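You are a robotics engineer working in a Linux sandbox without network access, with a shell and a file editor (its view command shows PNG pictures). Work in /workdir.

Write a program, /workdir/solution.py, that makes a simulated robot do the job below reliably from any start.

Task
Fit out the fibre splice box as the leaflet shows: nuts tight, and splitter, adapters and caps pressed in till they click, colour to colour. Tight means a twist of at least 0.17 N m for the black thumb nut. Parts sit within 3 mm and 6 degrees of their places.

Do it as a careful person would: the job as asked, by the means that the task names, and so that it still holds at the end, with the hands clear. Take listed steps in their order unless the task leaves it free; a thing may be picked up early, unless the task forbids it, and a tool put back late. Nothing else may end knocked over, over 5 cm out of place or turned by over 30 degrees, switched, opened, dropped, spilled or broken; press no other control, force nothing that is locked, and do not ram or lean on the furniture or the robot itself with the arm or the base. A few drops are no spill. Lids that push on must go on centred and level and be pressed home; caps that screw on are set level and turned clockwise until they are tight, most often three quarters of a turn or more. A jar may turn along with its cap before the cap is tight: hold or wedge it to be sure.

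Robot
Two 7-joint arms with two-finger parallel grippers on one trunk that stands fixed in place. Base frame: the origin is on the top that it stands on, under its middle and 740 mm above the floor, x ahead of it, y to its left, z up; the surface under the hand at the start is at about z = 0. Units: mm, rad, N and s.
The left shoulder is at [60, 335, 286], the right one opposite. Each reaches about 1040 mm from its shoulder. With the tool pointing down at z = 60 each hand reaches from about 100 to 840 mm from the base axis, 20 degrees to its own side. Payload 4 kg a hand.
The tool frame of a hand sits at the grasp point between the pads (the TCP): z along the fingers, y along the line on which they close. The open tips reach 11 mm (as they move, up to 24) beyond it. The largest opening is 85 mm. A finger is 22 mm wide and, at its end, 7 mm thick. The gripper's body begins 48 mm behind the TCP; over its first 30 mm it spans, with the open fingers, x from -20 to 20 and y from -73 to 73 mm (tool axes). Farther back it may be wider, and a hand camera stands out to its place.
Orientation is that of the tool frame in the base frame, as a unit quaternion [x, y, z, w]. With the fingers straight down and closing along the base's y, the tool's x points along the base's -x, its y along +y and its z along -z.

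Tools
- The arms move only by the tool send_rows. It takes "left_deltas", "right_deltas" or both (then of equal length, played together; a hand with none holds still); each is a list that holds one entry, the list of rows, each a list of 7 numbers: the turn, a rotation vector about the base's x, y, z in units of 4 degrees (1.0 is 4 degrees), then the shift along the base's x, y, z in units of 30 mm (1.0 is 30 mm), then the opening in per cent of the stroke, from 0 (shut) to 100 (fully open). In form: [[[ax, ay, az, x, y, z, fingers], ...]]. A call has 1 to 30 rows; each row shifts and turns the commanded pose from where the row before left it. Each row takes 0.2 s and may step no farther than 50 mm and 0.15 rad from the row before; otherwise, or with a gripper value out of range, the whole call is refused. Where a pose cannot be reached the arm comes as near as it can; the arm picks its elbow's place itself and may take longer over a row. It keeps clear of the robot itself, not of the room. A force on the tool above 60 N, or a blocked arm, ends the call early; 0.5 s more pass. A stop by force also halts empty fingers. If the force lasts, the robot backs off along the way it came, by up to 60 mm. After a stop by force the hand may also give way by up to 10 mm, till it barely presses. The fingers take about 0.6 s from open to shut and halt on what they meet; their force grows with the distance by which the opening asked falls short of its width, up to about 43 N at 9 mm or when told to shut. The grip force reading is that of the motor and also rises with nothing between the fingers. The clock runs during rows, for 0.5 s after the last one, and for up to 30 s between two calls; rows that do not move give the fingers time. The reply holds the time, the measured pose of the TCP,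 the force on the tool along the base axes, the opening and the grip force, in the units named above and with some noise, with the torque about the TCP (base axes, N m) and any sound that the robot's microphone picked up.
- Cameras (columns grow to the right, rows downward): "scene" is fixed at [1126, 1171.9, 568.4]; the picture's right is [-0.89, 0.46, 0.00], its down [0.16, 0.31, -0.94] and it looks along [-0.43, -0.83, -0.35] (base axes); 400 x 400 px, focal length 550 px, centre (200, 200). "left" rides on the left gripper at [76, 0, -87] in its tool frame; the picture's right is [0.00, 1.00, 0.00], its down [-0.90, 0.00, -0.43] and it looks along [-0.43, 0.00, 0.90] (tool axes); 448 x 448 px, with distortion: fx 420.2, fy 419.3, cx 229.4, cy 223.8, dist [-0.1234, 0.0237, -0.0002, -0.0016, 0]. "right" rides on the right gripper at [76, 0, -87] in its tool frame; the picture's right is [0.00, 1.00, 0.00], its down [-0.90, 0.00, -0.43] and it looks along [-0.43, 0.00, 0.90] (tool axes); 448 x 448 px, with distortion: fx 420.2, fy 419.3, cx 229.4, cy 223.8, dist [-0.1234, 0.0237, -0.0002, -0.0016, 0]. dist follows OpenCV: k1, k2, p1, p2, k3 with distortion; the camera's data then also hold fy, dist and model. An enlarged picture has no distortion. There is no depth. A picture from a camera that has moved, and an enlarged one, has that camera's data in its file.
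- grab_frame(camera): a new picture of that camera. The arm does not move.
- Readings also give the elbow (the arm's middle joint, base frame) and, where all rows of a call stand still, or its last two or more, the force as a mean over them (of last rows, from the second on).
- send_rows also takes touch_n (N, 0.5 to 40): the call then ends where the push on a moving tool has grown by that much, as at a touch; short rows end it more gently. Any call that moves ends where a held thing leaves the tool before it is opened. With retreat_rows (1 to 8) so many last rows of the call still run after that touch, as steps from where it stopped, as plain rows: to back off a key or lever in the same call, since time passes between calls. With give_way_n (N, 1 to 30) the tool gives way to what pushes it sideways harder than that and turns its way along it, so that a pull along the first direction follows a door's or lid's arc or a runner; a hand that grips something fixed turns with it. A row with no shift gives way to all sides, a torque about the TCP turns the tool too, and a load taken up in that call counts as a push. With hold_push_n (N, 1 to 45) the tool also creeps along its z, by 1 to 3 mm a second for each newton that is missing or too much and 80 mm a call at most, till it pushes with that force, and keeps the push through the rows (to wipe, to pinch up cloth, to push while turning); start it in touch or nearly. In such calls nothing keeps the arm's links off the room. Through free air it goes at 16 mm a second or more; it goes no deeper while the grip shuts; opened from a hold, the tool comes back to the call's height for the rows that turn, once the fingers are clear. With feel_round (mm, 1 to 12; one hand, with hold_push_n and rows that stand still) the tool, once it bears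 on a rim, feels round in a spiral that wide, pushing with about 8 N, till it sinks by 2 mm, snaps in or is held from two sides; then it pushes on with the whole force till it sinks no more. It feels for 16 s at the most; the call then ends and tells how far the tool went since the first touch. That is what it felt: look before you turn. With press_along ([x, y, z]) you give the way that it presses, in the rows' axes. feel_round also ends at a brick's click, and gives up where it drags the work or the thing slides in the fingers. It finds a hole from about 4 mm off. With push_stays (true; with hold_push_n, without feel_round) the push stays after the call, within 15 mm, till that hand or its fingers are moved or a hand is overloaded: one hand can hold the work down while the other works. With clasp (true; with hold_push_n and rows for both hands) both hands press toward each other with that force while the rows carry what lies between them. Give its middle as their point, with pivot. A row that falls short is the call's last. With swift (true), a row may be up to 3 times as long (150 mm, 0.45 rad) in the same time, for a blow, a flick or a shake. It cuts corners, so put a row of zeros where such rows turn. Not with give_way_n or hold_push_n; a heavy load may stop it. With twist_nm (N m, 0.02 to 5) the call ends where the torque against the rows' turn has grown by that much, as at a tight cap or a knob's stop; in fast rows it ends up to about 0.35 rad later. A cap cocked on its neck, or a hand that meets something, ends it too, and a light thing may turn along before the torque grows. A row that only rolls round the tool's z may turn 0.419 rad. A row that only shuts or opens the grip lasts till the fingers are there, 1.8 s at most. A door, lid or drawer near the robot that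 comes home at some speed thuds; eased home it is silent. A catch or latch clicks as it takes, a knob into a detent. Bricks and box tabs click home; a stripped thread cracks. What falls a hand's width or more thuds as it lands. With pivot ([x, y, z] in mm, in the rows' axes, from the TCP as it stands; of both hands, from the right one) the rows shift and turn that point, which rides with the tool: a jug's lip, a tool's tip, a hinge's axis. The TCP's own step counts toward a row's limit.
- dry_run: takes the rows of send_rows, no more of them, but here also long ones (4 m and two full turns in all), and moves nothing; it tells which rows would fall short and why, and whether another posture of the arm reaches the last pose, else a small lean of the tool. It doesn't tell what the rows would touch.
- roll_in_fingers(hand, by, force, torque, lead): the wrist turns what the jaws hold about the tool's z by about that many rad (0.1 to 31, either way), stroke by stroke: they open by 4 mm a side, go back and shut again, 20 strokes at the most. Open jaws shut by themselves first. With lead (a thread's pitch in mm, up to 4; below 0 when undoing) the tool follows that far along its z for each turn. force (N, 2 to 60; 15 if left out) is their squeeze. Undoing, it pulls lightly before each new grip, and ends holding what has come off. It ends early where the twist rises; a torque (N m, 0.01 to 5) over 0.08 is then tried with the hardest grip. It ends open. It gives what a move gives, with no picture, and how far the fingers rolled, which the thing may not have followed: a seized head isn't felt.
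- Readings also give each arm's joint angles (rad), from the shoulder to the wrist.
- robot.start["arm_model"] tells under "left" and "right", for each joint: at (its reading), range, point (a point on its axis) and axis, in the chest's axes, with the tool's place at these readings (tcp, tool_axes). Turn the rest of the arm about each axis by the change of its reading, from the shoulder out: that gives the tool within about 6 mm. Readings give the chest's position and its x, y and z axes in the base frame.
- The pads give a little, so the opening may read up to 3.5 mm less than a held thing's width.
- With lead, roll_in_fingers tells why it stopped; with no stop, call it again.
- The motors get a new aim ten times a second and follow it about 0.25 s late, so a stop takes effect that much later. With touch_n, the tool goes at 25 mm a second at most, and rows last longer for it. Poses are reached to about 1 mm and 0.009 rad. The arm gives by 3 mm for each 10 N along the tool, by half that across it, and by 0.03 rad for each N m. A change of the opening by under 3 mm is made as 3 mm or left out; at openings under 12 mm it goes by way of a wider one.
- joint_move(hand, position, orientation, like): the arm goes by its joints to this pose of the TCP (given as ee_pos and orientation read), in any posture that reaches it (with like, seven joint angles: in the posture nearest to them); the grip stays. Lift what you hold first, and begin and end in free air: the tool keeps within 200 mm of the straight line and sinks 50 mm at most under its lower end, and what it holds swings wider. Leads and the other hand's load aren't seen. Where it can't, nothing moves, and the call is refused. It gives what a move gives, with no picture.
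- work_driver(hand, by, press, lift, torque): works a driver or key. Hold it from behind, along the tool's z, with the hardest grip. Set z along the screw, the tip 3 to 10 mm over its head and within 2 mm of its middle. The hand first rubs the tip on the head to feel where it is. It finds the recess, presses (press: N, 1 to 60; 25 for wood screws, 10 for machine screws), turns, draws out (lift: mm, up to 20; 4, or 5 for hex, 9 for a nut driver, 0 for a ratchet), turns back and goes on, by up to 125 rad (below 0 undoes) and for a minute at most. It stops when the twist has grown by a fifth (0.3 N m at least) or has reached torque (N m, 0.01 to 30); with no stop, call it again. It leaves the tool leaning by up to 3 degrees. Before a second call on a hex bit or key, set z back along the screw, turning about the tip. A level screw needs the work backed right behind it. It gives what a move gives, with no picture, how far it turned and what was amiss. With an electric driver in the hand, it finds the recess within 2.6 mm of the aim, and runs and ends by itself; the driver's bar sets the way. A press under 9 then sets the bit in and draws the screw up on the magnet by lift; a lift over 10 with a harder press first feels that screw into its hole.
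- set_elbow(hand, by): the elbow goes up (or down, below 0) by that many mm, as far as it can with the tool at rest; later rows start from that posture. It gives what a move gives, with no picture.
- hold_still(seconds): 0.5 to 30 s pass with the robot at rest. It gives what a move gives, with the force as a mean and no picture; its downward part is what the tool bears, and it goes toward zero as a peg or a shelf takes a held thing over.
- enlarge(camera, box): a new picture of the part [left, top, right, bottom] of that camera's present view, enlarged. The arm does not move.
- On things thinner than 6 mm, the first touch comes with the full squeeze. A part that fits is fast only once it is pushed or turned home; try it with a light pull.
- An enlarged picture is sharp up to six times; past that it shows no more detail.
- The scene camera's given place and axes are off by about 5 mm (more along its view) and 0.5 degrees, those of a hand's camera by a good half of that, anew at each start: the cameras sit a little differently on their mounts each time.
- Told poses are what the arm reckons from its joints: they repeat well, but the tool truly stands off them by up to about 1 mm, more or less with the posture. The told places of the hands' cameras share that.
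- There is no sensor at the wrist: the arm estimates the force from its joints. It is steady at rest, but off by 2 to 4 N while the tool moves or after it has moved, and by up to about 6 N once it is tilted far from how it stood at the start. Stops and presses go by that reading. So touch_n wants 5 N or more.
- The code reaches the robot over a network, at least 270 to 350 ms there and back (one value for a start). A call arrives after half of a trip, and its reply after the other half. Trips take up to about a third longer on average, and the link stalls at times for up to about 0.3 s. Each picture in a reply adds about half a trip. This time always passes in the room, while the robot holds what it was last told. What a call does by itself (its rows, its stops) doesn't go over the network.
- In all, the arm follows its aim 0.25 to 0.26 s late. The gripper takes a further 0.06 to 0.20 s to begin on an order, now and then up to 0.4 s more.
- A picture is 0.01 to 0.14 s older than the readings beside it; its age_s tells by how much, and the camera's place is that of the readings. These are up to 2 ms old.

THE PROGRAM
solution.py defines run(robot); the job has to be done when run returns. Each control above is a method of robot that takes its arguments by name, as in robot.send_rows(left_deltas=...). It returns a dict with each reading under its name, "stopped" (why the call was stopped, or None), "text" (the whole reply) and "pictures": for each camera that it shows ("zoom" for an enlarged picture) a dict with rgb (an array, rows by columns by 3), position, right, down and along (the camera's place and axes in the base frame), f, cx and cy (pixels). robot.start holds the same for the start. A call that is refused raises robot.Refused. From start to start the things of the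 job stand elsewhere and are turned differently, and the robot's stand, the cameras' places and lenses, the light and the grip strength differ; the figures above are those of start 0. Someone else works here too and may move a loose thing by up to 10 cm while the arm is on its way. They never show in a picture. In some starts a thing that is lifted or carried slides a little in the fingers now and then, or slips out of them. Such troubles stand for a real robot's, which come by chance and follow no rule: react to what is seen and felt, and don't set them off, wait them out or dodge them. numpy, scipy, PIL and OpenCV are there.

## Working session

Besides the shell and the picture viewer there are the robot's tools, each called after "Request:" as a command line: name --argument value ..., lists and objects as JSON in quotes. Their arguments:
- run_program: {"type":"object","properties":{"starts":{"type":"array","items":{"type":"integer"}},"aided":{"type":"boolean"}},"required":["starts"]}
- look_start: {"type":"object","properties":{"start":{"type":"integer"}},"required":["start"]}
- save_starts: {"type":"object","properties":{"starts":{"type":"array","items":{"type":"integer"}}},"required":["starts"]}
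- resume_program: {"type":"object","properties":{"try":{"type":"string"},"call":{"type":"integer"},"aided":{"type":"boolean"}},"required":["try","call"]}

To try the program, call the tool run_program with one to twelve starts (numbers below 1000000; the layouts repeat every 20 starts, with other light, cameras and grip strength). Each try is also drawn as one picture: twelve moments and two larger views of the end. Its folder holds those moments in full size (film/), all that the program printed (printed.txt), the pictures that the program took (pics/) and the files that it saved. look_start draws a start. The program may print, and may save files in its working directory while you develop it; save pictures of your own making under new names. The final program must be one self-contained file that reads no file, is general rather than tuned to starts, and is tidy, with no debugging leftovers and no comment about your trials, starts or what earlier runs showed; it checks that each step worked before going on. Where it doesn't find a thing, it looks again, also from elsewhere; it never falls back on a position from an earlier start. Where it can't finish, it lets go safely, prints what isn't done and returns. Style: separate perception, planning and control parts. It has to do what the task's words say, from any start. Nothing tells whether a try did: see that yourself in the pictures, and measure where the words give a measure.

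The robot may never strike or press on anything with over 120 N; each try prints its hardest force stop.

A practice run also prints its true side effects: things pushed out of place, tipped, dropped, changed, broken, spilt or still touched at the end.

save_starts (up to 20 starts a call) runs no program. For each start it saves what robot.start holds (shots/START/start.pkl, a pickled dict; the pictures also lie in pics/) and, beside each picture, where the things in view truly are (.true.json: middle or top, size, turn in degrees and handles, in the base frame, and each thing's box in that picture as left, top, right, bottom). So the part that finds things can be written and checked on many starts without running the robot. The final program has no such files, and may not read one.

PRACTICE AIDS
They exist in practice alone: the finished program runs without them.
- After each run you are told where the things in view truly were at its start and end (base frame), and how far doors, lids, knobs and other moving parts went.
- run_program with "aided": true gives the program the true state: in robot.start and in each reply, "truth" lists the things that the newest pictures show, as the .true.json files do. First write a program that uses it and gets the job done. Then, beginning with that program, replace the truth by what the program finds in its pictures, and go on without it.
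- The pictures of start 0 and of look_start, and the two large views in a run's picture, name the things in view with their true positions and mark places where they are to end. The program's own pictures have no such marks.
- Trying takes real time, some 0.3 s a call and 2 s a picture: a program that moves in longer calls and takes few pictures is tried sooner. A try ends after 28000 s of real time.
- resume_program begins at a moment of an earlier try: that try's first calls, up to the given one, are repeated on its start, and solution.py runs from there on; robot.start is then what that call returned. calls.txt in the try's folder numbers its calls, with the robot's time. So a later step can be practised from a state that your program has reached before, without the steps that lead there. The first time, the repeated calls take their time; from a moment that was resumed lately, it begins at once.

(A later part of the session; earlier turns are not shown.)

View /workdir/pics/z.png

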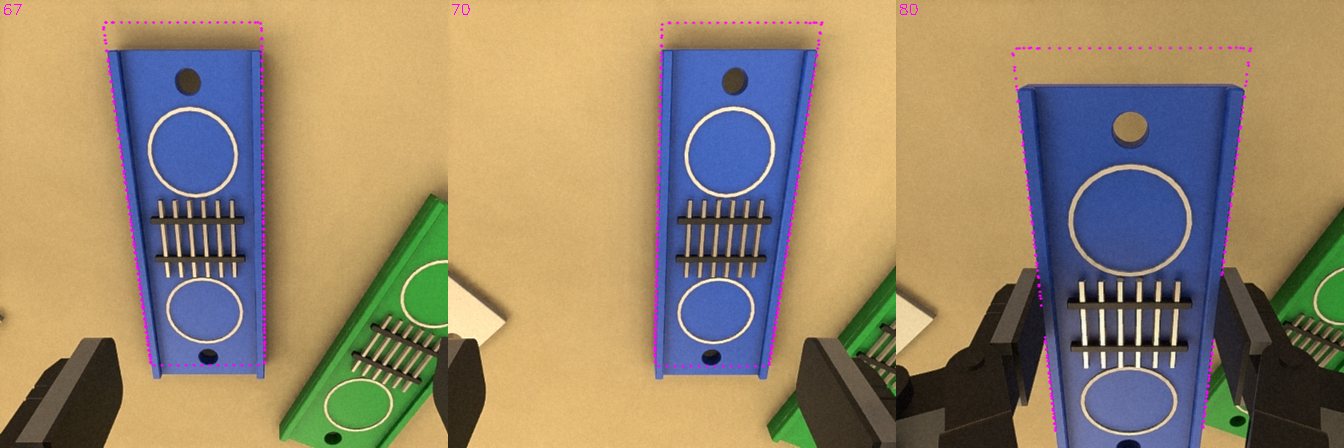

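Request:
run_program --starts '[0]'

```text
start 0: the program ran to its end; ended at 69 s after 43 calls; force stops 0; side effects: none; picture: runs/013_start0/film.png
truly, at the start (base frame, mm): splice box base middle [490.0, -20.0, 35.0], turned 90.0 degrees; cable grommet middle [373.0, 197.0, 13.0], turned 169.0 degrees; cable grommet middle [431.0, 420.0, 13.0], turned 7.0 degrees; slack fibre drum middle [653.0, -170.0, 13.0], turned -154.0 degrees; blue splice cassette middle [517.0, -301.0, 6.0], turned 111.0 degrees; orange splice cassette middle [343.0, -122.0, 6.0], turned 99.0 degrees; green splice cassette middle [626.0, -324.0, 6.0], turned 85.0 degrees; cassette cover middle [360.0, -374.0, 9.0], turned -25.0 degrees; blue bulkhead adapter middle [622.0, 415.0, 12.0], turned 14.0 degrees; blue sealing cap middle [506.0, 360.0, 9.0], turned -39.0 degrees; green bulkhead adapter middle [686.0, 60.0, 12.0], turned 21.0 degrees; green sealing cap middle [433.0, 307.0, 9.0], turned -123.0 degrees; red bulkhead adapter middle [628.0, 73.0, 12.0], turned -105.0 degrees; red sealing cap middle [630.0, -44.0, 9.0], turned -126.0 degrees; yellow bulkhead adapter middle [336.0, 95.0, 12.0], turned -22.0 degrees; yellow sealing cap middle [600.0, 240.0, 9.0], turned 81.0 degrees
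truly, at the end (base frame, mm): splice box base middle [490.0, -20.0, 35.0], turned 90.0 degrees; cable grommet middle [373.0, 197.0, 13.0], turned 169.0 degrees; cable grommet middle [431.0, 420.0, 13.0], turned 7.0 degrees; slack fibre drum middle [653.0, -170.0, 13.0], turned -154.0 degrees; blue splice cassette middle [517.0, -301.0, 6.0], turned 111.0 degrees; orange splice cassette middle [343.0, -122.0, 6.0], turned 99.0 degrees; green splice cassette middle [626.0, -324.0, 6.0], turned 85.0 degrees; cassette cover middle [360.0, -374.0, 9.0], turned -25.0 degrees; blue bulkhead adapter middle [622.0, 415.0, 12.0], turned 14.0 degrees; blue sealing cap middle [506.0, 360.0, 9.0], turned -39.0 degrees; green bulkhead adapter middle [686.0, 60.0, 12.0], turned 21.0 degrees; green sealing cap middle [433.0, 307.0, 9.0], turned -123.0 degrees; red bulkhead adapter middle [628.0, 73.0, 12.0], turned -105.0 degrees; red sealing cap middle [630.0, -44.0, 9.0], turned -126.0 degrees; yellow bulkhead adapter middle [336.0, 95.0, 12.0], turned -22.0 degrees; yellow sealing cap middle [600.0, 240.0, 9.0], turned 81.0 degrees
```

```bash
cd /workdir; grep '^>' runs/013_start0/log.txt
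```

```text
> arrive [ 0.3 -0.4  0.2] [ 0.41  0.08 -0.  ]
> wait [ 0.2 -0.4  0.3] [0.41 0.08 0.16]
> wait [ 0.3 -0.4  0.3] [0.41 0.08 0.16]
> wait [ 0.2 -0.4  0.3] [0.41 0.08 0.16]
> back (100, 0, 0) [-0.4  0.3  0.8] [ 0.   -0.16 -0.  ] | [0.1 0.2 0.6] [ 0.   -0.16 -0.  ] | [0.1 0.2 0.7] [ 0.   -0.16 -0.  ]
> back (0, -150, 0) [ 0.1  0.1 -0.3] [-0.16 -0.   -0.  ] | [ 0.1 -0.2  0. ] [ 0.   -0.16 -0.  ] | [ 0.1 -0.2  0. ] [ 0.   -0.16 -0.  ]
> back (0, 0, 100) [-0.1  0.2 -0.3] [ 0.  0. -0.] | [0.  0.1 0.4] [ 0.   -0.16 -0.  ] | [-0.1  0.1  0.3] [ 0.   -0.16 -0.  ]
> back (-100, 100, 50) [ 0.4 -0.2 -0.5] [ 0.24  0.08 -0.  ] | [ 0.1 -0.4  0. ] [ 0.   -0.16 -0.  ] | [ 0.1 -0.4  0. ] [ 0.   -0.16 -0.  ]
> step (0.3, 0, 0) [-0.2 -0.4  0. ] [ 0.   -0.16 -0.  ]
> step (0.3, 0, 0) [-0.5 -0.4  0. ] [ 0.   -0.16 -0.  ]
> step (0.3, 0, 0) [ 0.1 -0.9  0.2] [ 0.   -0.16 -0.  ]
> step (0.3, 0, 0) [ 0.3  0.1 -0.2] [ 0.   -0.16 -0.  ]
> step (0, 0.3, 0) [ 0.4 -0.3 -0.2] [ 0.   -0.16 -0.  ]
> step (0, 0.3, 0) [ 0.3 -0.5 -0.2] [ 0.   -0.16 -0.  ]
> step (0, 0.3, 0) [ 0.3 -0.9 -0.2] [ 0.   -0.16 -0.  ]
> step (0, 0.3, 0) [-0.2  0.4  0. ] [ 0.   -0.16 -0.  ]
> step (-0.5, -0.5, 0) [-0.1 -0.2 -0.3] [ 0.   -0.16 -0.  ]
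> step (-0.5, -0.5, 0) [ 0.4  0.4 -0.3] [ 0.   -0.16 -0.  ]
> step (-0.5, -0.5, 0) [ 0.6 -0.2  0.8] [ 0.08 -0.08 -0.  ]
> step (0, 0, -5) [ 0.7 -0.1  0.3] [ 0.   -0.16 -0.  ]
> step (0, 0, -5) [0.6 0.2 0.4] [ 0.   -0.16 -0.  ]
> step (0, 0, -5) [-0.5 -0.4  0.8] [ 0.   -0.16 -0.  ]
> step (0, 0, -5) [-0.   0.  -0.3] [ 0.   -0.16 -0.  ]
> creep [-0.  -0.3  0.2] [ 0.   -0.16 -0.  ]
> creep [0.2 0.  0.5] [ 0.   -0.16 -0.  ]
> creep [-0.3 -0.5  0.4] [ 0.08 -0.08 -0.  ]
> creep [ 0.1 -0.1  0.7] [ 0.08 -0.08 -0.  ]
> updown [-0.7 -0.2 -0.2] [ 0.   -0.16  0.16]
> updown [-0.2 -0.7 -0.2] [ 0.   -0.16  0.16]
> updown [-0.3 -0.5  0.1] [ 0.   -0.16 -0.  ]
```

```bash
cd /workdir; ls; wc -l src/*.py dev/*.py; cat src/00_head.py src/10_shapes.py
```

```text
dev
pics
runs
shots
solution.py
src
start0
    86 src/00_head.py
   206 src/10_shapes.py
   468 src/20_perception.py
   332 src/30_planning.py
   377 src/40_control.py
    37 dev/col.py
    58 dev/debug.py
    42 dev/lib.py
    49 dev/m1.py
    34 dev/m2.py
    54 dev/m3.py
    27 dev/m4.py
    85 dev/meas.py
    38 dev/mini.py
    14 dev/mont.py
     5 dev/show.py
     5 dev/sv.py
    13 dev/t1.py
    31 dev/t2.py
    22 dev/t3.py
    82 dev/tmp_motion.py
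    13 dev/x_pos.py
  2078 total
"""Fits out the fibre splice box as its leaflet shows, with two arms and their hand cameras.

The file has five parts: geometry, shapes, perception, planning and control. `run` is at its end.
Lengths are in mm, and poses are 4 x 4 matrices in the base frame unless a name says otherwise.
"""
import heapq
import itertools
import math
from dataclasses import dataclass, field, replace
from functools import cached_property, lru_cache

import cv2
import numpy as np
from scipy.optimize import least_squares
from scipy.spatial import ConvexHull, cKDTree
from scipy.spatial.transform import Rotation

HANDS = ("left", "right")


# ======================================================================================
# Geometry
# ======================================================================================

def frame(rotation=None, origin=(0, 0, 0)):
    pose = np.eye(4)
    if rotation is not None:
        pose[:3, :3] = rotation
    pose[:3, 3] = origin
    return pose


def shift(x, y, z):
    return frame(origin=(x, y, z))


def turn(axis, degrees):
    return frame(Rotation.from_euler(axis, degrees, degrees=True).as_matrix())


def twist(vector):
    """The pose for a shift (first three numbers) and a rotation vector (last three)."""
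    return frame(cv2.Rodrigues(np.array(vector[3:], float))[0], vector[:3])


def untwist(pose):
    return np.r_[pose[:3, 3], Rotation.from_matrix(pose[:3, :3]).as_rotvec()]


def inverse(pose):
    return frame(pose[:3, :3].T, -pose[:3, :3].T @ pose[:3, 3])


def apply(pose, points):
    return np.asarray(points, float) @ pose[:3, :3].T + pose[:3, 3]


def unit(vectors):
    return vectors / np.maximum(np.linalg.norm(vectors, axis=-1, keepdims=True), 1e-9)


def heading(vector):
    return math.degrees(math.atan2(vector[1], vector[0]))


def angle_between(a, b):
    return math.degrees(math.acos(np.clip(np.dot(unit(np.asarray(a, float)), unit(np.asarray(b, float))), -1, 1)))


def distance(a, b):
    return float(np.linalg.norm(a[:3, 3] - b[:3, 3]))


def raised(pose, height):
    return shift(0, 0, height) @ pose


def at_height(pose, height):
    return raised(pose, height - pose[2, 3])


def fingers_down(x, y, z, yaw):
    """The tool pose with the fingers straight down and the camera looking towards `yaw`."""
    return shift(x, y, z) @ turn("z", yaw) @ turn("y", 180)



# ======================================================================================
# Shapes: the box, its parts, the fixtures on the table and the gripper
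# ======================================================================================

@dataclass(eq=False)
class Solid:
    """A convex piece of a shape."""
    colour: str
    corners: np.ndarray

    @cached_property
    def planes(self):
        return np.unique(ConvexHull(self.corners).equations.round(4), axis=0)

    @cached_property
    def bounds(self):
        return self.corners.min(axis=0), self.corners.max(axis=0)

    def depth(self, points):
        """About how far the points lie outside the piece; below zero they lie inside."""
        return (points @ self.planes[:, :3].T + self.planes[:, 3]).max(axis=1)

    def hides(self, eye, points):
        """Which of the points the piece covers when they are seen from `eye`."""
        normals, offsets = self.planes[:, :3], self.planes[:, 3] + 0.15
        slope = (points - eye) @ normals.T
        slope[np.abs(slope) < 1e-9] = 1e-9
        crossing = -(normals @ eye + offsets) / slope
        enter = np.where(slope < 0, crossing, 0).max(axis=1)
        leave = np.where(slope > 0, crossing, 1).min(axis=1)
        return enter < leave


@dataclass(eq=False)
class Mark:
    """A line on a face. `contrast` is 1 where its inner side is the brighter, -1 where the darker, else 0."""
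    points: np.ndarray
    tangents: np.ndarray
    contrast: int = 0


@dataclass(eq=False)
class Shape:
    name: str
    solids: list
    marks: list = field(default_factory=list)
    traced: bool = True     # whether the outlines of the solids show as edges in a picture
    rests: tuple = ()       # the turns in which it can lie on the table, the usual one first
    round: bool = False     # whether it looks the same however it is turned about its z

    @property
    def kind(self):
        return self.name.split()[-1]

    @cached_property
    def corners(self):
        return np.vstack([solid.corners for solid in self.solids])

    @cached_property
    def radius(self):
        return float(np.linalg.norm(self.corners, axis=1).max())

    @cached_property
    def skin(self):
        """Points that cover the surface."""
        step, found = np.clip(self.radius / 30, 3, 8), [self.corners]
        for solid in self.solids:
            axes = [np.linspace(a + 0.1, b - 0.1, int((b - a) / step) + 2) for a, b in zip(*solid.bounds)]
            grid = np.stack(np.meshgrid(*axes), axis=-1).reshape(-1, 3)
            depth = solid.depth(grid)
            found.append(grid[(depth < 0) & (depth > -0.7 * step)])
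        return np.vstack(found)


@dataclass(eq=False)
class Thing:
    """A shape at a pose."""
    shape: Shape
    pose: np.ndarray

    def at(self, pose):
        return Thing(self.shape, pose)


def circle(radius, x, y, z, contrast=0, count=32):
    angle = np.arange(count) * 2 * math.pi / count
    cos, sin = np.cos(angle), np.sin(angle)
    return Mark(np.c_[x + radius * cos, y + radius * sin, np.full(count, z)], np.c_[-sin, cos, 0 * cos], contrast)


def rectangle(half_x, half_y, x, y, z, contrast=0, step=5):
    corners = np.array([(x + a * half_x, y + b * half_y, z) for a, b in ((-1, -1), (1, -1), (1, 1), (-1, 1))])
    points, tangents = [], []
    for start, end in zip(corners, np.roll(corners, -1, axis=0)):
        count = max(3, int(np.linalg.norm(end - start) / step))
        points.append(np.linspace(start, end, count + 2)[1:-1])
        tangents.append(np.tile(unit(end - start), (count, 1)))
    return Mark(np.vstack(points), np.vstack(tangents), contrast)


def cuboid(half_x, half_y, half_z):
    """The long and the short edges of a block about the origin."""
    faces = [rectangle(half_x, half_y, 0, 0, z, step=2) for z in (-half_z, half_z)]
    heights = np.linspace(-half_z, half_z, 9)[1:-1]
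    posts = np.array(list(itertools.product(span(half_x), span(half_y), heights)))
    return [*faces, Mark(posts, np.tile((0.0, 0.0, 1.0), (len(posts), 1)))]


def cylinder(colour, radius, low, high, bevel=0.5, at=(0, 0)):
    rims = ((radius - bevel, low), (radius, low + bevel), (radius, high - bevel), (radius - bevel, high))
    return Solid(colour, np.vstack([circle(r, *at, z).points for r, z in rims]))


def block(colour, xs, ys, zs, bevel=0.0):
    corners = np.array(list(itertools.product(xs, ys, zs)), float)
    if not bevel:
        return Solid(colour, corners)
    inward = np.sign(corners.mean(axis=0) - corners) * bevel
    return Solid(colour, np.vstack([corners + inward * (1 - axis) for axis in np.eye(3)]))


def span(half, middle=0.0):
    return middle - half, middle + half


UPRIGHT, UPSIDE_DOWN, ON_SIDE, ON_END = np.eye(4), turn("x", 180), turn("x", 90), turn("y", 90)

# Places in the box, whose origin is the middle of its underside and whose x runs along its length.
PORTS = {"blue": (-72, -64), "green": (-24, -64), "red": (24, -64), "yellow": (72, -64)}
PANEL_TOP = 26
STUDS = ((-64, 52), (64, 52))
STUD_TOP = 69
STACK = (0, 52)
PEG = (-60, -12)
CRADLE = (40, -12)
NOTCHES = ((-128, -20), (128, -20))


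def box_shape():
    solids = [block("grey", span(130), span(95), (0, 4)), block("white", span(94), (-84, -44), (4, PANEL_TOP)),
              block("white", span(34.2, CRADLE[0]), span(11.2, CRADLE[1]), (4, 11)), cylinder("metal", 5, 4, 24, 1.5, PEG)]
    marks = [rectangle(130, 95, 0, 0, 18.8, -1, 8), rectangle(94, 20, 0, -64, PANEL_TOP, 1, 8),
             rectangle(34.15, 11.11, *CRADLE, 11, 1), rectangle(30.28, 7.27, *CRADLE, 11, -1), circle(3.54, *PEG, 24, 1, 12)]
    for side, stud, notch in zip((-1, 1), STUDS, NOTCHES):
        solids += [block("grey", span(130), span(2, 93 * side), (0, 20), 1.2),
                   block("grey", span(2, notch[0]), (-95, notch[1] - 8), (0, 20), 1.2),
                   block("grey", span(2, notch[0]), (notch[1] + 8, 95), (0, 20), 1.2),
                   block("metal", span(9, stud[0]), span(24, stud[1]), (4, 20)), cylinder("metal", 4, 20, STUD_TOP, 1, stud)]
        marks += [circle(3.03, *stud, STUD_TOP, 1, 12), rectangle(8.64, 23.62, *stud, 20, 1, 7)]
    for port in PORTS.values():
        marks += [circle(16.42, *port, PANEL_TOP), circle(8.43, *port, PANEL_TOP, -1, 16)]
    return Shape("box", solids, marks, traced=False)


def cassette_shape(colour):
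    solids = [block(colour, span(75), span(28), (-6, 2))]
    solids += [block(colour, span(75), span(2, y), (-6, 6), 0.5) for y in (-26, 26)]
    return Shape(f"{colour} cassette", solids, [circle(4.8, x, 0, 2, count=20) for x, _ in STUDS], rests=(UPRIGHT, UPSIDE_DOWN))


def adapter_shape(colour):
    solids = [cylinder(colour, 12.28, -6, 6, 1), cylinder("metal", 8, -18, -5, 1.5), cylinder("metal", 7, 5, 17, 1)]
    return Shape(f"{colour} adapter", solids, rests=(ON_SIDE, UPRIGHT, UPSIDE_DOWN), round=True)


def cap_shape(colour):
    return Shape(f"{colour} cap", [cylinder(colour, 10.5, -8.5, 8.5, 0.7)], rests=(UPRIGHT, ON_SIDE), round=True)


BOX = box_shape()
CASSETTES = {colour: cassette_shape(colour) for colour in ("blue", "orange", "green")}
ADAPTERS = {colour: adapter_shape(colour) for colour in PORTS}
CAPS = {colour: cap_shape(colour) for colour in PORTS}
COVER = Shape("cover", [block("white", span(75), span(28), (-2, 2)), block("white", span(25), span(6), (2, 16), 1)],
              [circle(4.8, x, 0, 2, count=20) for x, _ in STUDS], rests=(UPRIGHT,))
NUT = Shape("thumb nut", [cylinder("black", 12, -7, 7, 0.6)], [circle(11.4, 0, 0, 7)], rests=(UPRIGHT, ON_SIDE), round=True)
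DRUM = Shape("drum", [cylinder("black", 22, 10, 13, 0.3), cylinder("black", 22, -13, -10, 0.3), cylinder("winding", 20, -10, 10)],
             [circle(5.4, 0, 0, 13, count=20)], rests=(UPRIGHT, ON_SIDE), round=True)
SPLITTER = Shape("splitter", [block("metal", span(30), span(7), span(10), 0.7), block("orange", span(17), span(5.2), (9.8, 10.1))],
                 cuboid(29.8, 6.8, 9.8), traced=False, rests=(ON_SIDE, UPRIGHT, UPSIDE_DOWN))
GROMMET = Shape("grommet", [block("black", span(2.5, x), span(12), span(13), 1.2) for x in (-5, 5)]
                + [block("black", span(4), span(7.4), (-13, 11), 1)], rests=(UPRIGHT, ON_END, ON_SIDE))
RACK = Shape("rack", [block("white", span(110), span(17), (0, 4))]
             + [cylinder("white", 13, 4, 16, at=(x, 0)) for x in (-90, -30, 30, 90)]
             + [block("metal", span(7.5, x), span(7.5), (0, 6)) for x in (-117.5, 117.5)])
BOARD = Shape("leaflet", [Solid("white", np.array([(x, y, z) for x, z in ((0, 0), (-152, 275), (-200, 0)) for y in span(210)]))])


def finger_reach(gap):
    """How far the finger tips reach beyond the TCP at this opening."""
    return 11 + math.sqrt(56.8 ** 2 - (gap / 2 - 5.4) ** 2) - 43.2


@lru_cache(maxsize=None)
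def gripper_shape(gap):
    """The hand in the tool frame at a whole number of mm of opening, with its camera and wrist."""
    tip, half = finger_reach(gap), gap / 2
    solids = [block("black", span(20), span(max(60, half + 31)), (-78, -47)), cylinder("black", 39, -130, -78),
              cylinder("grey", 50, -330, -130), block("black", (-57, -30), span(25), (-124, -74)),
              block("black", (61, 102), span(15), (-122, -76)), block("black", (30, 82), span(47), (-166, -122))]
    for side in (-1, 1):
        for width, thickness, low, high in ((11, 8, tip - 8, tip), (11, 14, tip - 38, tip - 7), (20, 31, -50, tip - 37)):
            solids.append(block("black", span(width), (side * half, side * (half + thickness)), (low, high)))
    return Shape("gripper", solids)
```

```bash
cd /workdir; cat src/20_perception.py
```

```text
# ======================================================================================
# Perception
# ======================================================================================

LABELS = ("table", "white", "grey", "black", "blue", "green", "red", "yellow", "orange", "hidden")
TABLE, WHITE, GREY, BLACK, HIDDEN = (LABELS.index(name) for name in ("table", "white", "grey", "black", "hidden"))

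# Hues as the logarithms of red over green and blue over green, counted from those of the table.
HUES = {"table": (0, 0), "grey": (-0.02, 0.15), "blue": (-0.45, 0.8), "green": (-0.85, -0.35), "red": (0.95, 0.1),
        "yellow": (0, -0.85), "orange": (0.42, -0.38)}
USUAL_TABLE_HUE = (0.18, -0.38)

# How well each label of a pixel agrees with the colour of a solid.
AGREEMENT = {"white": {"white": 1, "grey": 0.6}, "black": {"black": 1, "grey": 0.5}, "grey": {"grey": 1, "black": 1},
             "metal": {"white": 1, "grey": 1, "black": 0.5, "table": 0.3}, "winding": {"yellow": 1, "orange": 1, "black": 0.8},
             "orange": {"orange": 1, "red": 0.7}, "blue": {"blue": 1}, "green": {"green": 1}, "red": {"red": 1}, "yellow": {"yellow": 1}}


def label_weights(colour):
    return np.array([AGREEMENT[colour].get(label, 0) for label in LABELS])


@dataclass(eq=False)
class Camera:
    """What is learnt about a hand's camera while working: its mount, and how the table looks to it."""
    correction: np.ndarray = field(default_factory=lambda: np.eye(4))
    table_hue: tuple = USUAL_TABLE_HUE


class View:
    """An undistorted picture, with the camera's pose and the gripper that shows in it."""

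    def __init__(self, picture, camera, gripper):
        axes = np.array([picture["right"], picture["down"], picture["along"]]).T
        self.told = frame(Rotation.from_matrix(axes).as_matrix(), picture["position"])
        self.focal, self.centre = picture["f"], np.array([picture["cx"], picture["cy"]]) - 0.5
        self.rgb = picture["rgb"].astype(np.float32)
        self.size = np.array(self.rgb.shape[1::-1])
        self.camera, self.gripper = camera, gripper

    @property
    def pose(self):
        return self.told @ self.camera.correction

    def project(self, points):
        local = apply(inverse(self.pose), points)
        return local[..., :2] / np.maximum(local[..., 2:], 1) * self.focal + self.centre

    def cast(self, pixel, height):
        """The point at this height that shows at a pixel."""
        pose = self.pose
        ray = pose[:3, :3] @ np.r_[(pixel - self.centre) / self.focal, 1]
        return pose[:3, 3] + ray * (height - pose[2, 3]) / min(ray[2], -1e-6)

    def scale(self, point):
        """Pixels for each mm at a point."""
        return self.focal / max(apply(inverse(self.pose), point)[2], 1)

    def within(self, pixels, margin=0):
        return np.all((pixels >= margin) & (pixels <= self.size - 1 - margin), axis=-1)

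    def paint(self, canvas, corners, value, origin=(0, 0), zoom=1):
        """Fills the outline of a convex piece on a canvas that starts at the pixel `origin`."""
        pixels = np.clip((self.project(corners) - origin) * zoom, -2e4, 2e4)
        cv2.fillConvexPoly(canvas, cv2.convexHull((pixels * 16).round().astype(np.int32)), value, shift=4)

    def cover(self, things):
        """The pixels that these things take up."""
        canvas, pose = np.zeros(self.rgb.shape[:2], np.uint8), self.pose
        for thing in things:
            for solid in thing.shape.solids:
                corners = apply(thing.pose, solid.corners)
                if ((corners - pose[:3, 3]) @ pose[:3, 2]).min() > 20:
                    self.paint(canvas, corners, 1)
        return canvas

    def sample(self, image, points, outside=0):
        pixels = self.project(points)
        column, row = np.moveaxis(np.clip(pixels.round(), 0, self.size - 1).astype(int), -1, 0)
        return np.where(self.within(pixels), image[row, column], outside)

    @cached_property
    def tones(self):
        """Brightness and hue of each pixel."""
        red, green, blue = np.moveaxis(np.log(cv2.GaussianBlur(self.rgb, (0, 0), 0.8) + 12), -1, 0)
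        return (red + green + blue) / 3, np.dstack([red - green, blue - green])

    @property
    def labels(self):
        return self._labels(tuple(self.camera.table_hue))

    @lru_cache(maxsize=32)
    def _labels(self, table_hue):
        brightness, hue = self.tones
        gaps = [np.linalg.norm(hue - np.add(table_hue, offset).astype(np.float32), axis=2) for offset in HUES.values()]
        labels = np.array([LABELS.index(name) for name in HUES], np.uint8)[np.argmin(gaps, axis=0)]
        bare = brightness[gaps[0] < 0.05]
        brightness = brightness - (np.median(bare) if bare.size > 2000 else np.percentile(brightness, 90))
        plain = (labels == GREY) | (labels == TABLE)
        labels[(labels == GREY) & (brightness > -0.05)] = WHITE
        labels[plain & (brightness < -0.65)] = BLACK
        labels[self.cover([self.gripper]) > 0] = HIDDEN
        return labels


# ---- Fitting a shape to the edges in pictures ----

def outline(view, thing, others=()):
    """The points, tangents and contrasts of the thing's edges that the view shows."""
    parts = [(apply(thing.pose, mark.points), mark.tangents @ thing.pose[:3, :3].T, np.full(len(mark.points), mark.contrast))
             for mark in thing.shape.marks]
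    for solid in thing.shape.solids if thing.shape.traced else ():
        corners = apply(thing.pose, solid.corners)
        pixels = view.project(corners)
        ring = cv2.convexHull(pixels.astype(np.float32), returnPoints=False)[:, 0]
        lengths = np.linalg.norm(pixels[np.roll(ring, -1)] - pixels[ring], axis=1)
        reached = np.r_[0, np.cumsum(lengths)]
        stops = np.linspace(0, reached[-1], int(np.clip(reached[-1] / 5, 12, 120)), endpoint=False)
        side = np.searchsorted(reached, stops, side="right") - 1
        starts, steps = corners[ring[side]], corners[np.roll(ring, -1)[side]] - corners[ring[side]]
        parts.append((starts + steps * ((stops - reached[side]) / lengths[side])[:, None], unit(steps), np.zeros(len(stops))))
    points, tangents, contrasts = (np.concatenate(column) for column in zip(*parts))
    shown, eye = view.within(view.project(points), 4), view.pose[:3, 3]
    for cover in (thing, view.gripper, *others):
        local = inverse(cover.pose)
        for solid in cover.shape.solids:
            if solid.depth(apply(local, [eye]))[0] > 0:
                shown[shown] = ~solid.hides(apply(local, eye), apply(local, points[shown]))
    return points[shown], tangents[shown], contrasts[shown]


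def match_edges(view, thing, others, reach):
    """Looks across the thing's outline for edges, up to `reach` mm away.

    Gives the outline's points, the pixels that each gains for each mm that it moves, and the
    distance in pixels to its edge, which is NaN where there is none."""
    points, tangents, contrasts = outline(view, thing, others)
    if len(points) < 3:
        return np.zeros((0, 3)), np.zeros((0, 3)), np.zeros(0)
    pixels = view.project(points)
    along = unit(view.project(points + 0.1 * tangents) - pixels)
    across = along[:, ::-1] * (1, -1)
    gains = np.stack([((view.project(points + 0.1 * axis) - pixels) * across).sum(axis=1) / 0.1 for axis in np.eye(3)], axis=1)
    reach = max(2, round(reach * view.scale(points.mean(axis=0))))
    steps = np.arange(-reach - 1.5, reach + 1.6, 0.5)
    profile = 0
    for aside in (-1.5, 0, 1.5):
        grid = ((pixels + aside * along)[:, None] + steps[:, None] * across[:, None]).astype(np.float32)
        profile += cv2.remap(view.rgb, grid, None, cv2.INTER_CUBIC, borderMode=cv2.BORDER_REPLICATE) / 3
    change, steps = profile[:, 4:] - profile[:, :-4], steps[2:-2]
    strength = np.linalg.norm(change, axis=2) * (change.sum(axis=2) * contrasts[:, None] >= 0)
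    peaks = (strength[:, 1:-1] >= strength[:, 2:]) & (strength[:, 1:-1] > strength[:, :-2])
    merit = np.sqrt(strength[:, 1:-1]) * peaks * np.exp(-0.5 * (steps[1:-1] / reach) ** 2)
    best, rows = merit.argmax(axis=1) + 1, np.arange(len(points))
    before, peak, after = (strength[rows, best + k] for k in (-1, 0, 1))
    offsets = steps[best] + np.clip(0.25 * (before - after) / np.minimum(before - 2 * peak + after, -1e-6), -0.5, 0.5)
    return points, gains, np.where((peak > 12) & peaks.any(axis=1), offsets, np.nan)


def slack(shifts, turns):
    """How far a pose may be off along and about three axes, from mm and degrees."""
    return np.r_[shifts, np.radians(turns)]


ON_TABLE = slack((10, 10, 0.3), (0.15, 0.15, 20))
LOOSE = slack((10, 10, 10), (20, 20, 20))


def fit(views, thing, allowed, axes=np.eye(3), others=(), reaches=(3, 2, 1.2, 0.7, 0.4)):
    """Moves the thing on to the edges in the views, as `allowed` along and about the given axes.

    Gives the moved thing and the share of its outline that has an edge under it."""
    pivot, state = frame(axes, thing.pose[:3, 3]), np.zeros(6)
    local, support = inverse(pivot) @ thing.pose, 0.0
    for reach in reaches:
        matches = [match_edges(view, thing, others, reach) for view in views]
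        points, gains, offsets = (np.concatenate(column) for column in zip(*matches))
        found = ~np.isnan(offsets)
        if found.sum() < 8:
            return thing, 0.0
        gains, offsets = gains[found] @ axes, offsets[found]
        levers = np.c_[gains, np.cross((points[found] - thing.pose[:3, 3]) @ axes, gains)]
        scale = np.median(np.linalg.norm(gains, axis=1))
        spread, trust = max(0.4, 0.35 * reach * scale), min(1, 40 / len(offsets))
        step = np.zeros(6)
        for _ in range(6):
            weights = trust / (spread ** 2 + (offsets - levers @ step) ** 2) ** 2 * spread ** 2
            step = np.linalg.solve((levers.T * weights) @ levers + np.diag(allowed ** -2),
                                   (levers.T * weights) @ offsets - state / allowed ** 2)
        state += step
        thing = thing.at(pivot @ twist(state) @ local)
        support = np.sum(np.abs(offsets - levers @ step) < max(0.8, 0.25 * scale)) / len(found)
    return thing, float(support)


def sweep(view, thing, extents, step, axes=np.eye(3), others=(), keep=1):
    """Tries the thing over a grid of moves along and about the axes, and gives those with most edges under them."""
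    points, tangents, contrasts = outline(view, thing, others)
    if len(points) < 8:
        return [thing]
    pivot = frame(axes, thing.pose[:3, 3])
    steps = np.r_[[step] * 3, [step / thing.shape.radius] * 3]
    moves = np.array(list(itertools.product(*[np.arange(-round(a / b), round(a / b) + 1) * b for a, b in zip(extents, steps)])))
    poses = np.array([pivot @ twist(move) @ inverse(pivot) for move in moves])
    some = np.s_[::max(1, len(points) // 200)]
    pixels, ahead = (view.project(np.einsum("kij,nj->kni", poses[:, :3, :3], p[some]) + poses[:, None, :3, 3])
                     for p in (points, points + 0.1 * tangents))
    blur = max(1.0, 0.3 * step * view.scale(points.mean(axis=0)))
    image, across = cv2.GaussianBlur(view.rgb, (0, 0), blur), 1.5 * blur * unit(ahead - pixels)[..., ::-1] * (1, -1)
    outer, inner = (cv2.remap(image, (pixels + side * across).astype(np.float32), None, cv2.INTER_LINEAR,
                              borderMode=cv2.BORDER_REPLICATE) for side in (1, -1))
    strength = np.linalg.norm(outer - inner, axis=2) * ((outer - inner).sum(axis=2) * contrasts[some] >= 0)
    merit, found = np.sqrt(strength).mean(axis=1), []
    for _ in range(keep):
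        best = merit.argmax()
        found.append(thing.at(poses[best] @ thing.pose))
        merit[np.abs((moves - moves[best]) / steps).max(axis=1) < 1.5] = 0
    return found


# ---- Finding the box, and learning the cameras from it ----

def blobs(mask, least):
    """The middle, area and number of each patch in a mask, and the picture of these numbers."""
    count, numbers, stats, middles = cv2.connectedComponentsWithStats(mask.astype(np.uint8))
    return [(middles[k], stats[k, cv2.CC_STAT_AREA], k) for k in range(1, count) if stats[k, cv2.CC_STAT_AREA] >= least], numbers


def find_box(views, contents=()):
    """Finds the box by the coloured rings of its panel, or gives None. `contents` are in the box's frame."""
    best, best_support = None, 0.45
    for view in views:
        rings = []
        for colour, port in PORTS.items():
            for middle, area, _ in blobs(view.labels == LABELS.index(colour), 60)[0]:
                point = view.cast(middle, PANEL_TOP)
                if 350 < area / view.scale(point) ** 2 < 1600:
                    rings.append((np.array(port), point[:2]))
        tried = []
        for (port_a, ring_a), (port_b, ring_b) in itertools.combinations(rings, 2):
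            apart = np.linalg.norm(port_b - port_a)
            if apart == 0 or abs(np.linalg.norm(ring_b - ring_a) - apart) > 3 + 0.06 * apart:
                continue
            yaw = heading(ring_b - ring_a) - heading(port_b - port_a)
            pose = shift(*(ring_a + ring_b) / 2, 0) @ turn("z", yaw) @ shift(*-(port_a + port_b) / 2, 0)
            if any(distance(pose, other) < 4 for other in tried):
                continue
            tried.append(pose)
            others = [item.at(pose @ item.pose) for item in contents]
            box = sweep(view, Thing(BOX, pose), slack((8, 8, 0), (0, 0, 4)), 2, others=others)[0]
            box, support = fit([view], box, slack((10, 10, 5), (0.4, 0.4, 5)), others=others)
            if support > best_support:
                best, best_support = box, support
    return best and best.at(levelled(best.pose))


def levelled(pose):
    return shift(*pose[:2, 3], 0) @ turn("z", heading(pose[:3, 0]))


def learn_camera(camera, views, box):
    """Sets the camera's mount and its hue of the table from several views of the box; gives the box."""
    seen = [fit([view], sweep(view, box, slack((18, 18, 8), (0, 0, 0)), 2)[0], slack((10, 10, 10), (1, 1, 2))) for view in views]
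    seen = [(view, inverse(thing.pose) @ view.pose) for view, (thing, support) in zip(views, seen) if support > 0.5]
    if len(seen) < 2:
        return None
    wrist = shift(0, 40, 100)

    def box_pose(values):
        return box.pose @ twist([values[6], values[7], 0, 0, 0, values[8]])

    def errors(values):
        gaps = [untwist(inverse(view.told @ twist(values[:6]) @ wrist) @ box_pose(values) @ in_box @ wrist) for view, in_box in seen]
        return np.r_[np.ravel(gaps / slack([0.5] * 3, [0.12] * 3)), values[:6] / slack([4] * 3, [0.3] * 3)]

    values = least_squares(errors, np.zeros(9), x_scale="jac").x
    camera.correction = twist(values[:6])
    around = apply(box.pose, rectangle(160, 125, 0, 0, 0).points)
    hues = np.concatenate([np.stack([view.sample(view.tones[1][..., k], around, 9) for k in (0, 1)], axis=1) for view in views])
    for _ in range(3):
        near = np.linalg.norm(hues - camera.table_hue, axis=1) < 0.13
        if near.sum() > 10:
            camera.table_hue = tuple(np.median(hues[near], axis=0))
    return box.at(box_pose(values))


# ---- Finding the fixtures on a map of the table ----

class TableMap:
    """The labels of many views, laid out on the table's plane."""
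    STEP = 3
    XS, YS = np.arange(-150, 950, STEP), np.arange(-700, 700, STEP)

    def __init__(self, views):
        points = np.stack([*np.meshgrid(self.XS, self.YS), np.zeros((len(self.YS), len(self.XS)))], axis=-1)
        labels = np.array([view.sample(view.labels, points, HIDDEN) for view in views])
        seen = np.maximum((labels != HIDDEN).sum(axis=0), 1)
        self.bare = (labels == TABLE).sum(axis=0) / seen >= 0.3
        self.top = cv2.morphologyEx(cv2.morphologyEx(self.bare.astype(np.uint8), cv2.MORPH_OPEN, np.ones((3, 3))),
                                    cv2.MORPH_CLOSE, np.ones((31, 31)))
        self.plain = np.isin(labels, (WHITE, GREY)).sum(axis=0) / seen * ~self.bare

    def cells(self, points):
        column = np.clip((points[..., 0] - self.XS[0]) / self.STEP, 0, len(self.XS) - 1).round().astype(int)
        row = np.clip((points[..., 1] - self.YS[0]) / self.STEP, 0, len(self.YS) - 1).round().astype(int)
        return row, column

    def surrounds(self, thing):
        """Whether there is enough bare table around the thing for it to be lying on the table."""
        around = circle(thing.shape.radius + 6, *thing.pose[:3, 3]).points
        return self.bare[self.cells(around)].mean() > 0.25

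    def without(self, thing, image):
        image = image.astype(np.float32)
        row, column = self.cells(apply(thing.pose, thing.shape.corners))
        cv2.fillConvexPoly(image, cv2.convexHull(np.c_[column, row].astype(np.int32)), 0)
        return image

    def search(self, patches, yaws):
        """The pose at which the patches (image, xs, ys) are best filled, and the least filled one's share."""
        best = (-1, None)
        half = int(max(math.hypot(max(np.abs(xs)), max(np.abs(ys))) for _, xs, ys in patches) / self.STEP) + 1
        grid = np.stack([*np.meshgrid(*[np.arange(-half, half + 1) * self.STEP] * 2), np.zeros((2 * half + 1,) * 2)], axis=-1)
        for yaw in yaws:
            x, y, _ = np.moveaxis(apply(turn("z", -yaw), grid), -1, 0)
            score = 1
            for image, xs, ys in patches:
                kernel = ((x >= xs[0]) & (x <= xs[1]) & (y >= ys[0]) & (y <= ys[1])).astype(np.float32)
                score = score * (0.1 + cv2.filter2D(image, -1, kernel / kernel.sum(), borderType=cv2.BORDER_CONSTANT))
            row, column = np.unravel_index(score.argmax(), score.shape)
            if score[row, column] > best[0]:
                best = (score[row, column], shift(self.XS[column], self.YS[row], 0) @ turn("z", yaw))
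        return best[1], best[0] ** (1 / len(patches)) - 0.1


def find_board(table, box):
    """The leaflet's board: a long plain patch with bare table in front of it and at its ends."""
    plain, bare = table.without(box, table.plain), table.bare.astype(np.float32)
    patches = [(plain, (-25, 0), (-210, -100)), (plain, (-25, 0), (-100, 100)), (plain, (-25, 0), (100, 210)),
               (bare, (0, 12), (-210, 0)), (bare, (0, 12), (0, 210)), (bare, (-10, 10), (212, 232)), (bare, (-10, 10), (-232, -212))]
    pose, share = table.search(patches, np.arange(-90, 90, 3))
    pose, share = table.search(patches, heading(pose[:3, 0]) + np.arange(-2, 2.1, 0.5))
    return Thing(BOARD, pose) if share > 0.45 else None


def find_rack(table, views, box, board):
    plain, bare = table.without(box, table.plain), table.bare.astype(np.float32)
    plain = table.without(board, plain) if board else plain
    patches = [(plain, xs, span(16)) for xs in ((-122, -75), (-75, 75), (75, 122))]
    patches += [(bare, span(110), (19, 28)), (bare, span(110), (-28, -19))]
    pose, share = table.search(patches, np.arange(0, 180, 3))
    return fit(views, Thing(RACK, pose), ON_TABLE, reaches=(5, 3, 2, 1))[0] if share > 0.5 else None


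# ---- Finding the loose parts ----

def likeness(view, thing, patch=None, hidden=None):
    """How well the picture's colours agree with the thing, from 0 to 1.

    Pixels of the mask `patch` that the thing leaves uncovered count against it."""
    pixels = view.project(apply(thing.pose, thing.shape.corners))
    side = 1.5 * np.ptp(pixels, axis=0).max()
    low, zoom = (pixels.min(axis=0) + pixels.max(axis=0) - side) / 2, 96 / side
    columns, rows = (low[:, None] + np.arange(96) / zoom).round().astype(int)
    window = np.ix_(np.clip(rows, 0, view.size[1] - 1), np.clip(columns, 0, view.size[0] - 1))
    labels = view.labels[window]
    shown = (labels != HIDDEN) & (window[0] == rows[:, None]) & (window[1] == columns)
    if hidden is not None:
        shown &= hidden[window] == 0
    canvas, eye = np.zeros(labels.shape, np.uint8), apply(inverse(thing.pose), view.pose[:3, 3])
    solids = sorted(thing.shape.solids, key=lambda solid: -solid.depth(eye[None])[0])
    for number, solid in enumerate(solids, 1):
        corners = apply(thing.pose, solid.corners)
        if solid.colour == "metal":     # its flanks mirror whatever is around them
            view.paint(canvas, corners, 255, low, zoom)
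            corners = corners[corners[:, 2] >= corners[:, 2].max() - 0.15 * np.ptp(corners[:, 2])]
        view.paint(canvas, corners, number, low, zoom)
    shown &= canvas != 255
    canvas[canvas == 255] = 0
    weights = np.array([np.zeros(len(LABELS))] + [label_weights(solid.colour) for solid in solids])
    counted = (canvas > 0) if patch is None else (canvas > 0) | patch[window]
    return float(weights[canvas, labels][shown].sum() / max((counted & shown).sum(), 0.75 * (canvas > 0).sum(), 1))


def resting(shape, rest, floor=0.0):
    """The shape's pose when it lies that way over the origin."""
    return raised(rest, floor - apply(rest, shape.corners)[:, 2].min())


def key_mask(view, shape):
    """The pixels whose colour gives the shape away."""
    colour = shape.solids[0].colour
    labels = {"metal": (WHITE, GREY), "white": (WHITE, GREY)}.get(colour) or (LABELS.index(colour),)
    return np.isin(view.labels, labels)


def find_parts(view, shape, known, floor=0.0):
    """Whatever might be this shape in the view, away from the known things, each with its merit."""
    hidden = cv2.dilate(view.cover(known), np.ones((3, 3)))
    patches, numbers = blobs(key_mask(view, shape) & (hidden == 0), 25)
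    sides = np.sort(np.ptp(shape.corners if shape.solids[0].colour == "black" else shape.solids[0].corners, axis=0))
    found = []
    for _, _, number in patches:
        patch = numbers == number
        hull = cv2.moments(cv2.convexHull(cv2.findNonZero(patch.astype(np.uint8))))
        middle = np.array([hull["m10"], hull["m01"]]) / max(hull["m00"], 1)
        if not 0.4 * sides[0] * sides[1] < hull["m00"] / view.scale(view.cast(middle, floor + 10)) ** 2 < 2 * sides[1] * sides[2]:
            continue
        for rest in shape.rests:
            lying = resting(shape, rest, floor)
            yaws = (0,) if shape.round and abs(rest[2, 2]) > 0.9 else range(0, 360, 6 if shape.radius > 50 else 15)
            height = floor + 1.4 * (lying[2, 3] - floor)
            guesses = [Thing(shape, shift(*view.cast(middle, height)[:2], 0) @ turn("z", yaw) @ lying) for yaw in yaws]
            guess = max(guesses, key=lambda thing: likeness(view, thing, patch, hidden))
            if likeness(view, guess, patch, hidden) < 0.35:
                continue
            reach = min(8, 0.25 * shape.radius)
            guess = sweep(view, guess, slack((reach, reach, 0), (0, 0, 0 if len(yaws) == 1 else 5)), reach / 4, others=known)[0]
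            thing, support = fit([view], guess, ON_TABLE, others=known, reaches=(2, 1.2, 0.7, 0.4))
            merit = likeness(view, thing, patch, hidden) * (0.6 + 0.4 * support)
            found.append((merit * (1 if rest is shape.rests[0] else 0.88), thing))
    return found


def take_stock(views, table, wanted, known):
    """Finds the wanted shapes lying on the table; a shape that is wanted twice is listed twice."""
    sightings = [(merit, thing, view) for view in views for shape in dict.fromkeys(wanted)
                 for merit, thing in find_parts(view, shape, known) if table.surrounds(thing)]
    sightings.sort(key=lambda sighting: sighting[0])
    hidden = {view: view.cover([*known, view.gripper]) for view in views}
    rated = []
    for merit, thing, _ in sightings:
        agreeing = {view: other_merit for other_merit, other, view in sightings
                    if other.shape is thing.shape and distance(other.pose, thing.pose) < 10 and abs(other.pose[2, 3] - thing.pose[2, 3]) < 0.7}
        corners = apply(thing.pose, thing.shape.corners)
        clear = [view for view in views if not view.sample(hidden[view], corners, 1).any()] or list(agreeing)
        rated.append((sum(agreeing.get(view, 0) for view in clear) / (len(clear) + 0.2) + 0.05 * merit, thing, list(agreeing)))
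    stock, wanted = [], list(wanted)
    for merit, thing, seen_in in sorted(rated, key=lambda entry: -entry[0]):
        if merit > 0.3 and thing.shape in wanted and all(distance(thing.pose, other.pose) > 15 for other in stock):
            stock.append(fit(seen_in, thing, ON_TABLE, others=known, reaches=(3, 2, 1.5))[0])
            wanted.remove(thing.shape)
            stock[-1].merit = merit
    return stock


def recognise(views, expected, known):
    """The part as close views show it near where it is expected, or None."""
    shape, best, best_merit = expected.shape, None, 0.45
    sightings = [pair for view in views for pair in find_parts(view, shape, known)
                 if distance(pair[1].pose, expected.pose) < 12 + 0.4 * shape.radius]
    guesses = [thing for _, thing in sorted(sightings, key=lambda pair: -pair[0])[:4]]
    if shape.kind in ("adapter", "splitter"):   # these look much the same end for end
        guesses += [thing.at(shift(*thing.pose[:3, 3]) @ turn("z", 180) @ frame(thing.pose[:3, :3])) for thing in guesses]
    for guess in guesses:
        thing, support = fit(views, guess, slack((10, 10, 0.7), (0.3, 0.3, 20)), others=known, reaches=(2, 1.2, 0.7, 0.4, 0.25))
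        merit = np.mean([likeness(view, thing, key_mask(view, shape) & (view.cover(known) == 0)) for view in views]) * (0.5 + 0.5 * support)
        if merit > best_merit:
            best, best_merit = thing, merit
    return best


def fit_held(view, thing, tool):
    """The held part as the hand's own camera shows it, or None."""
    steady, support = fit([view], thing, slack((1.5, 1, 0.4), (0.4, 1, 1)), tool[:3, :3], reaches=(2, 1.2, 0.7, 0.4, 0.25))
    return steady if support > 0.3 else None
```

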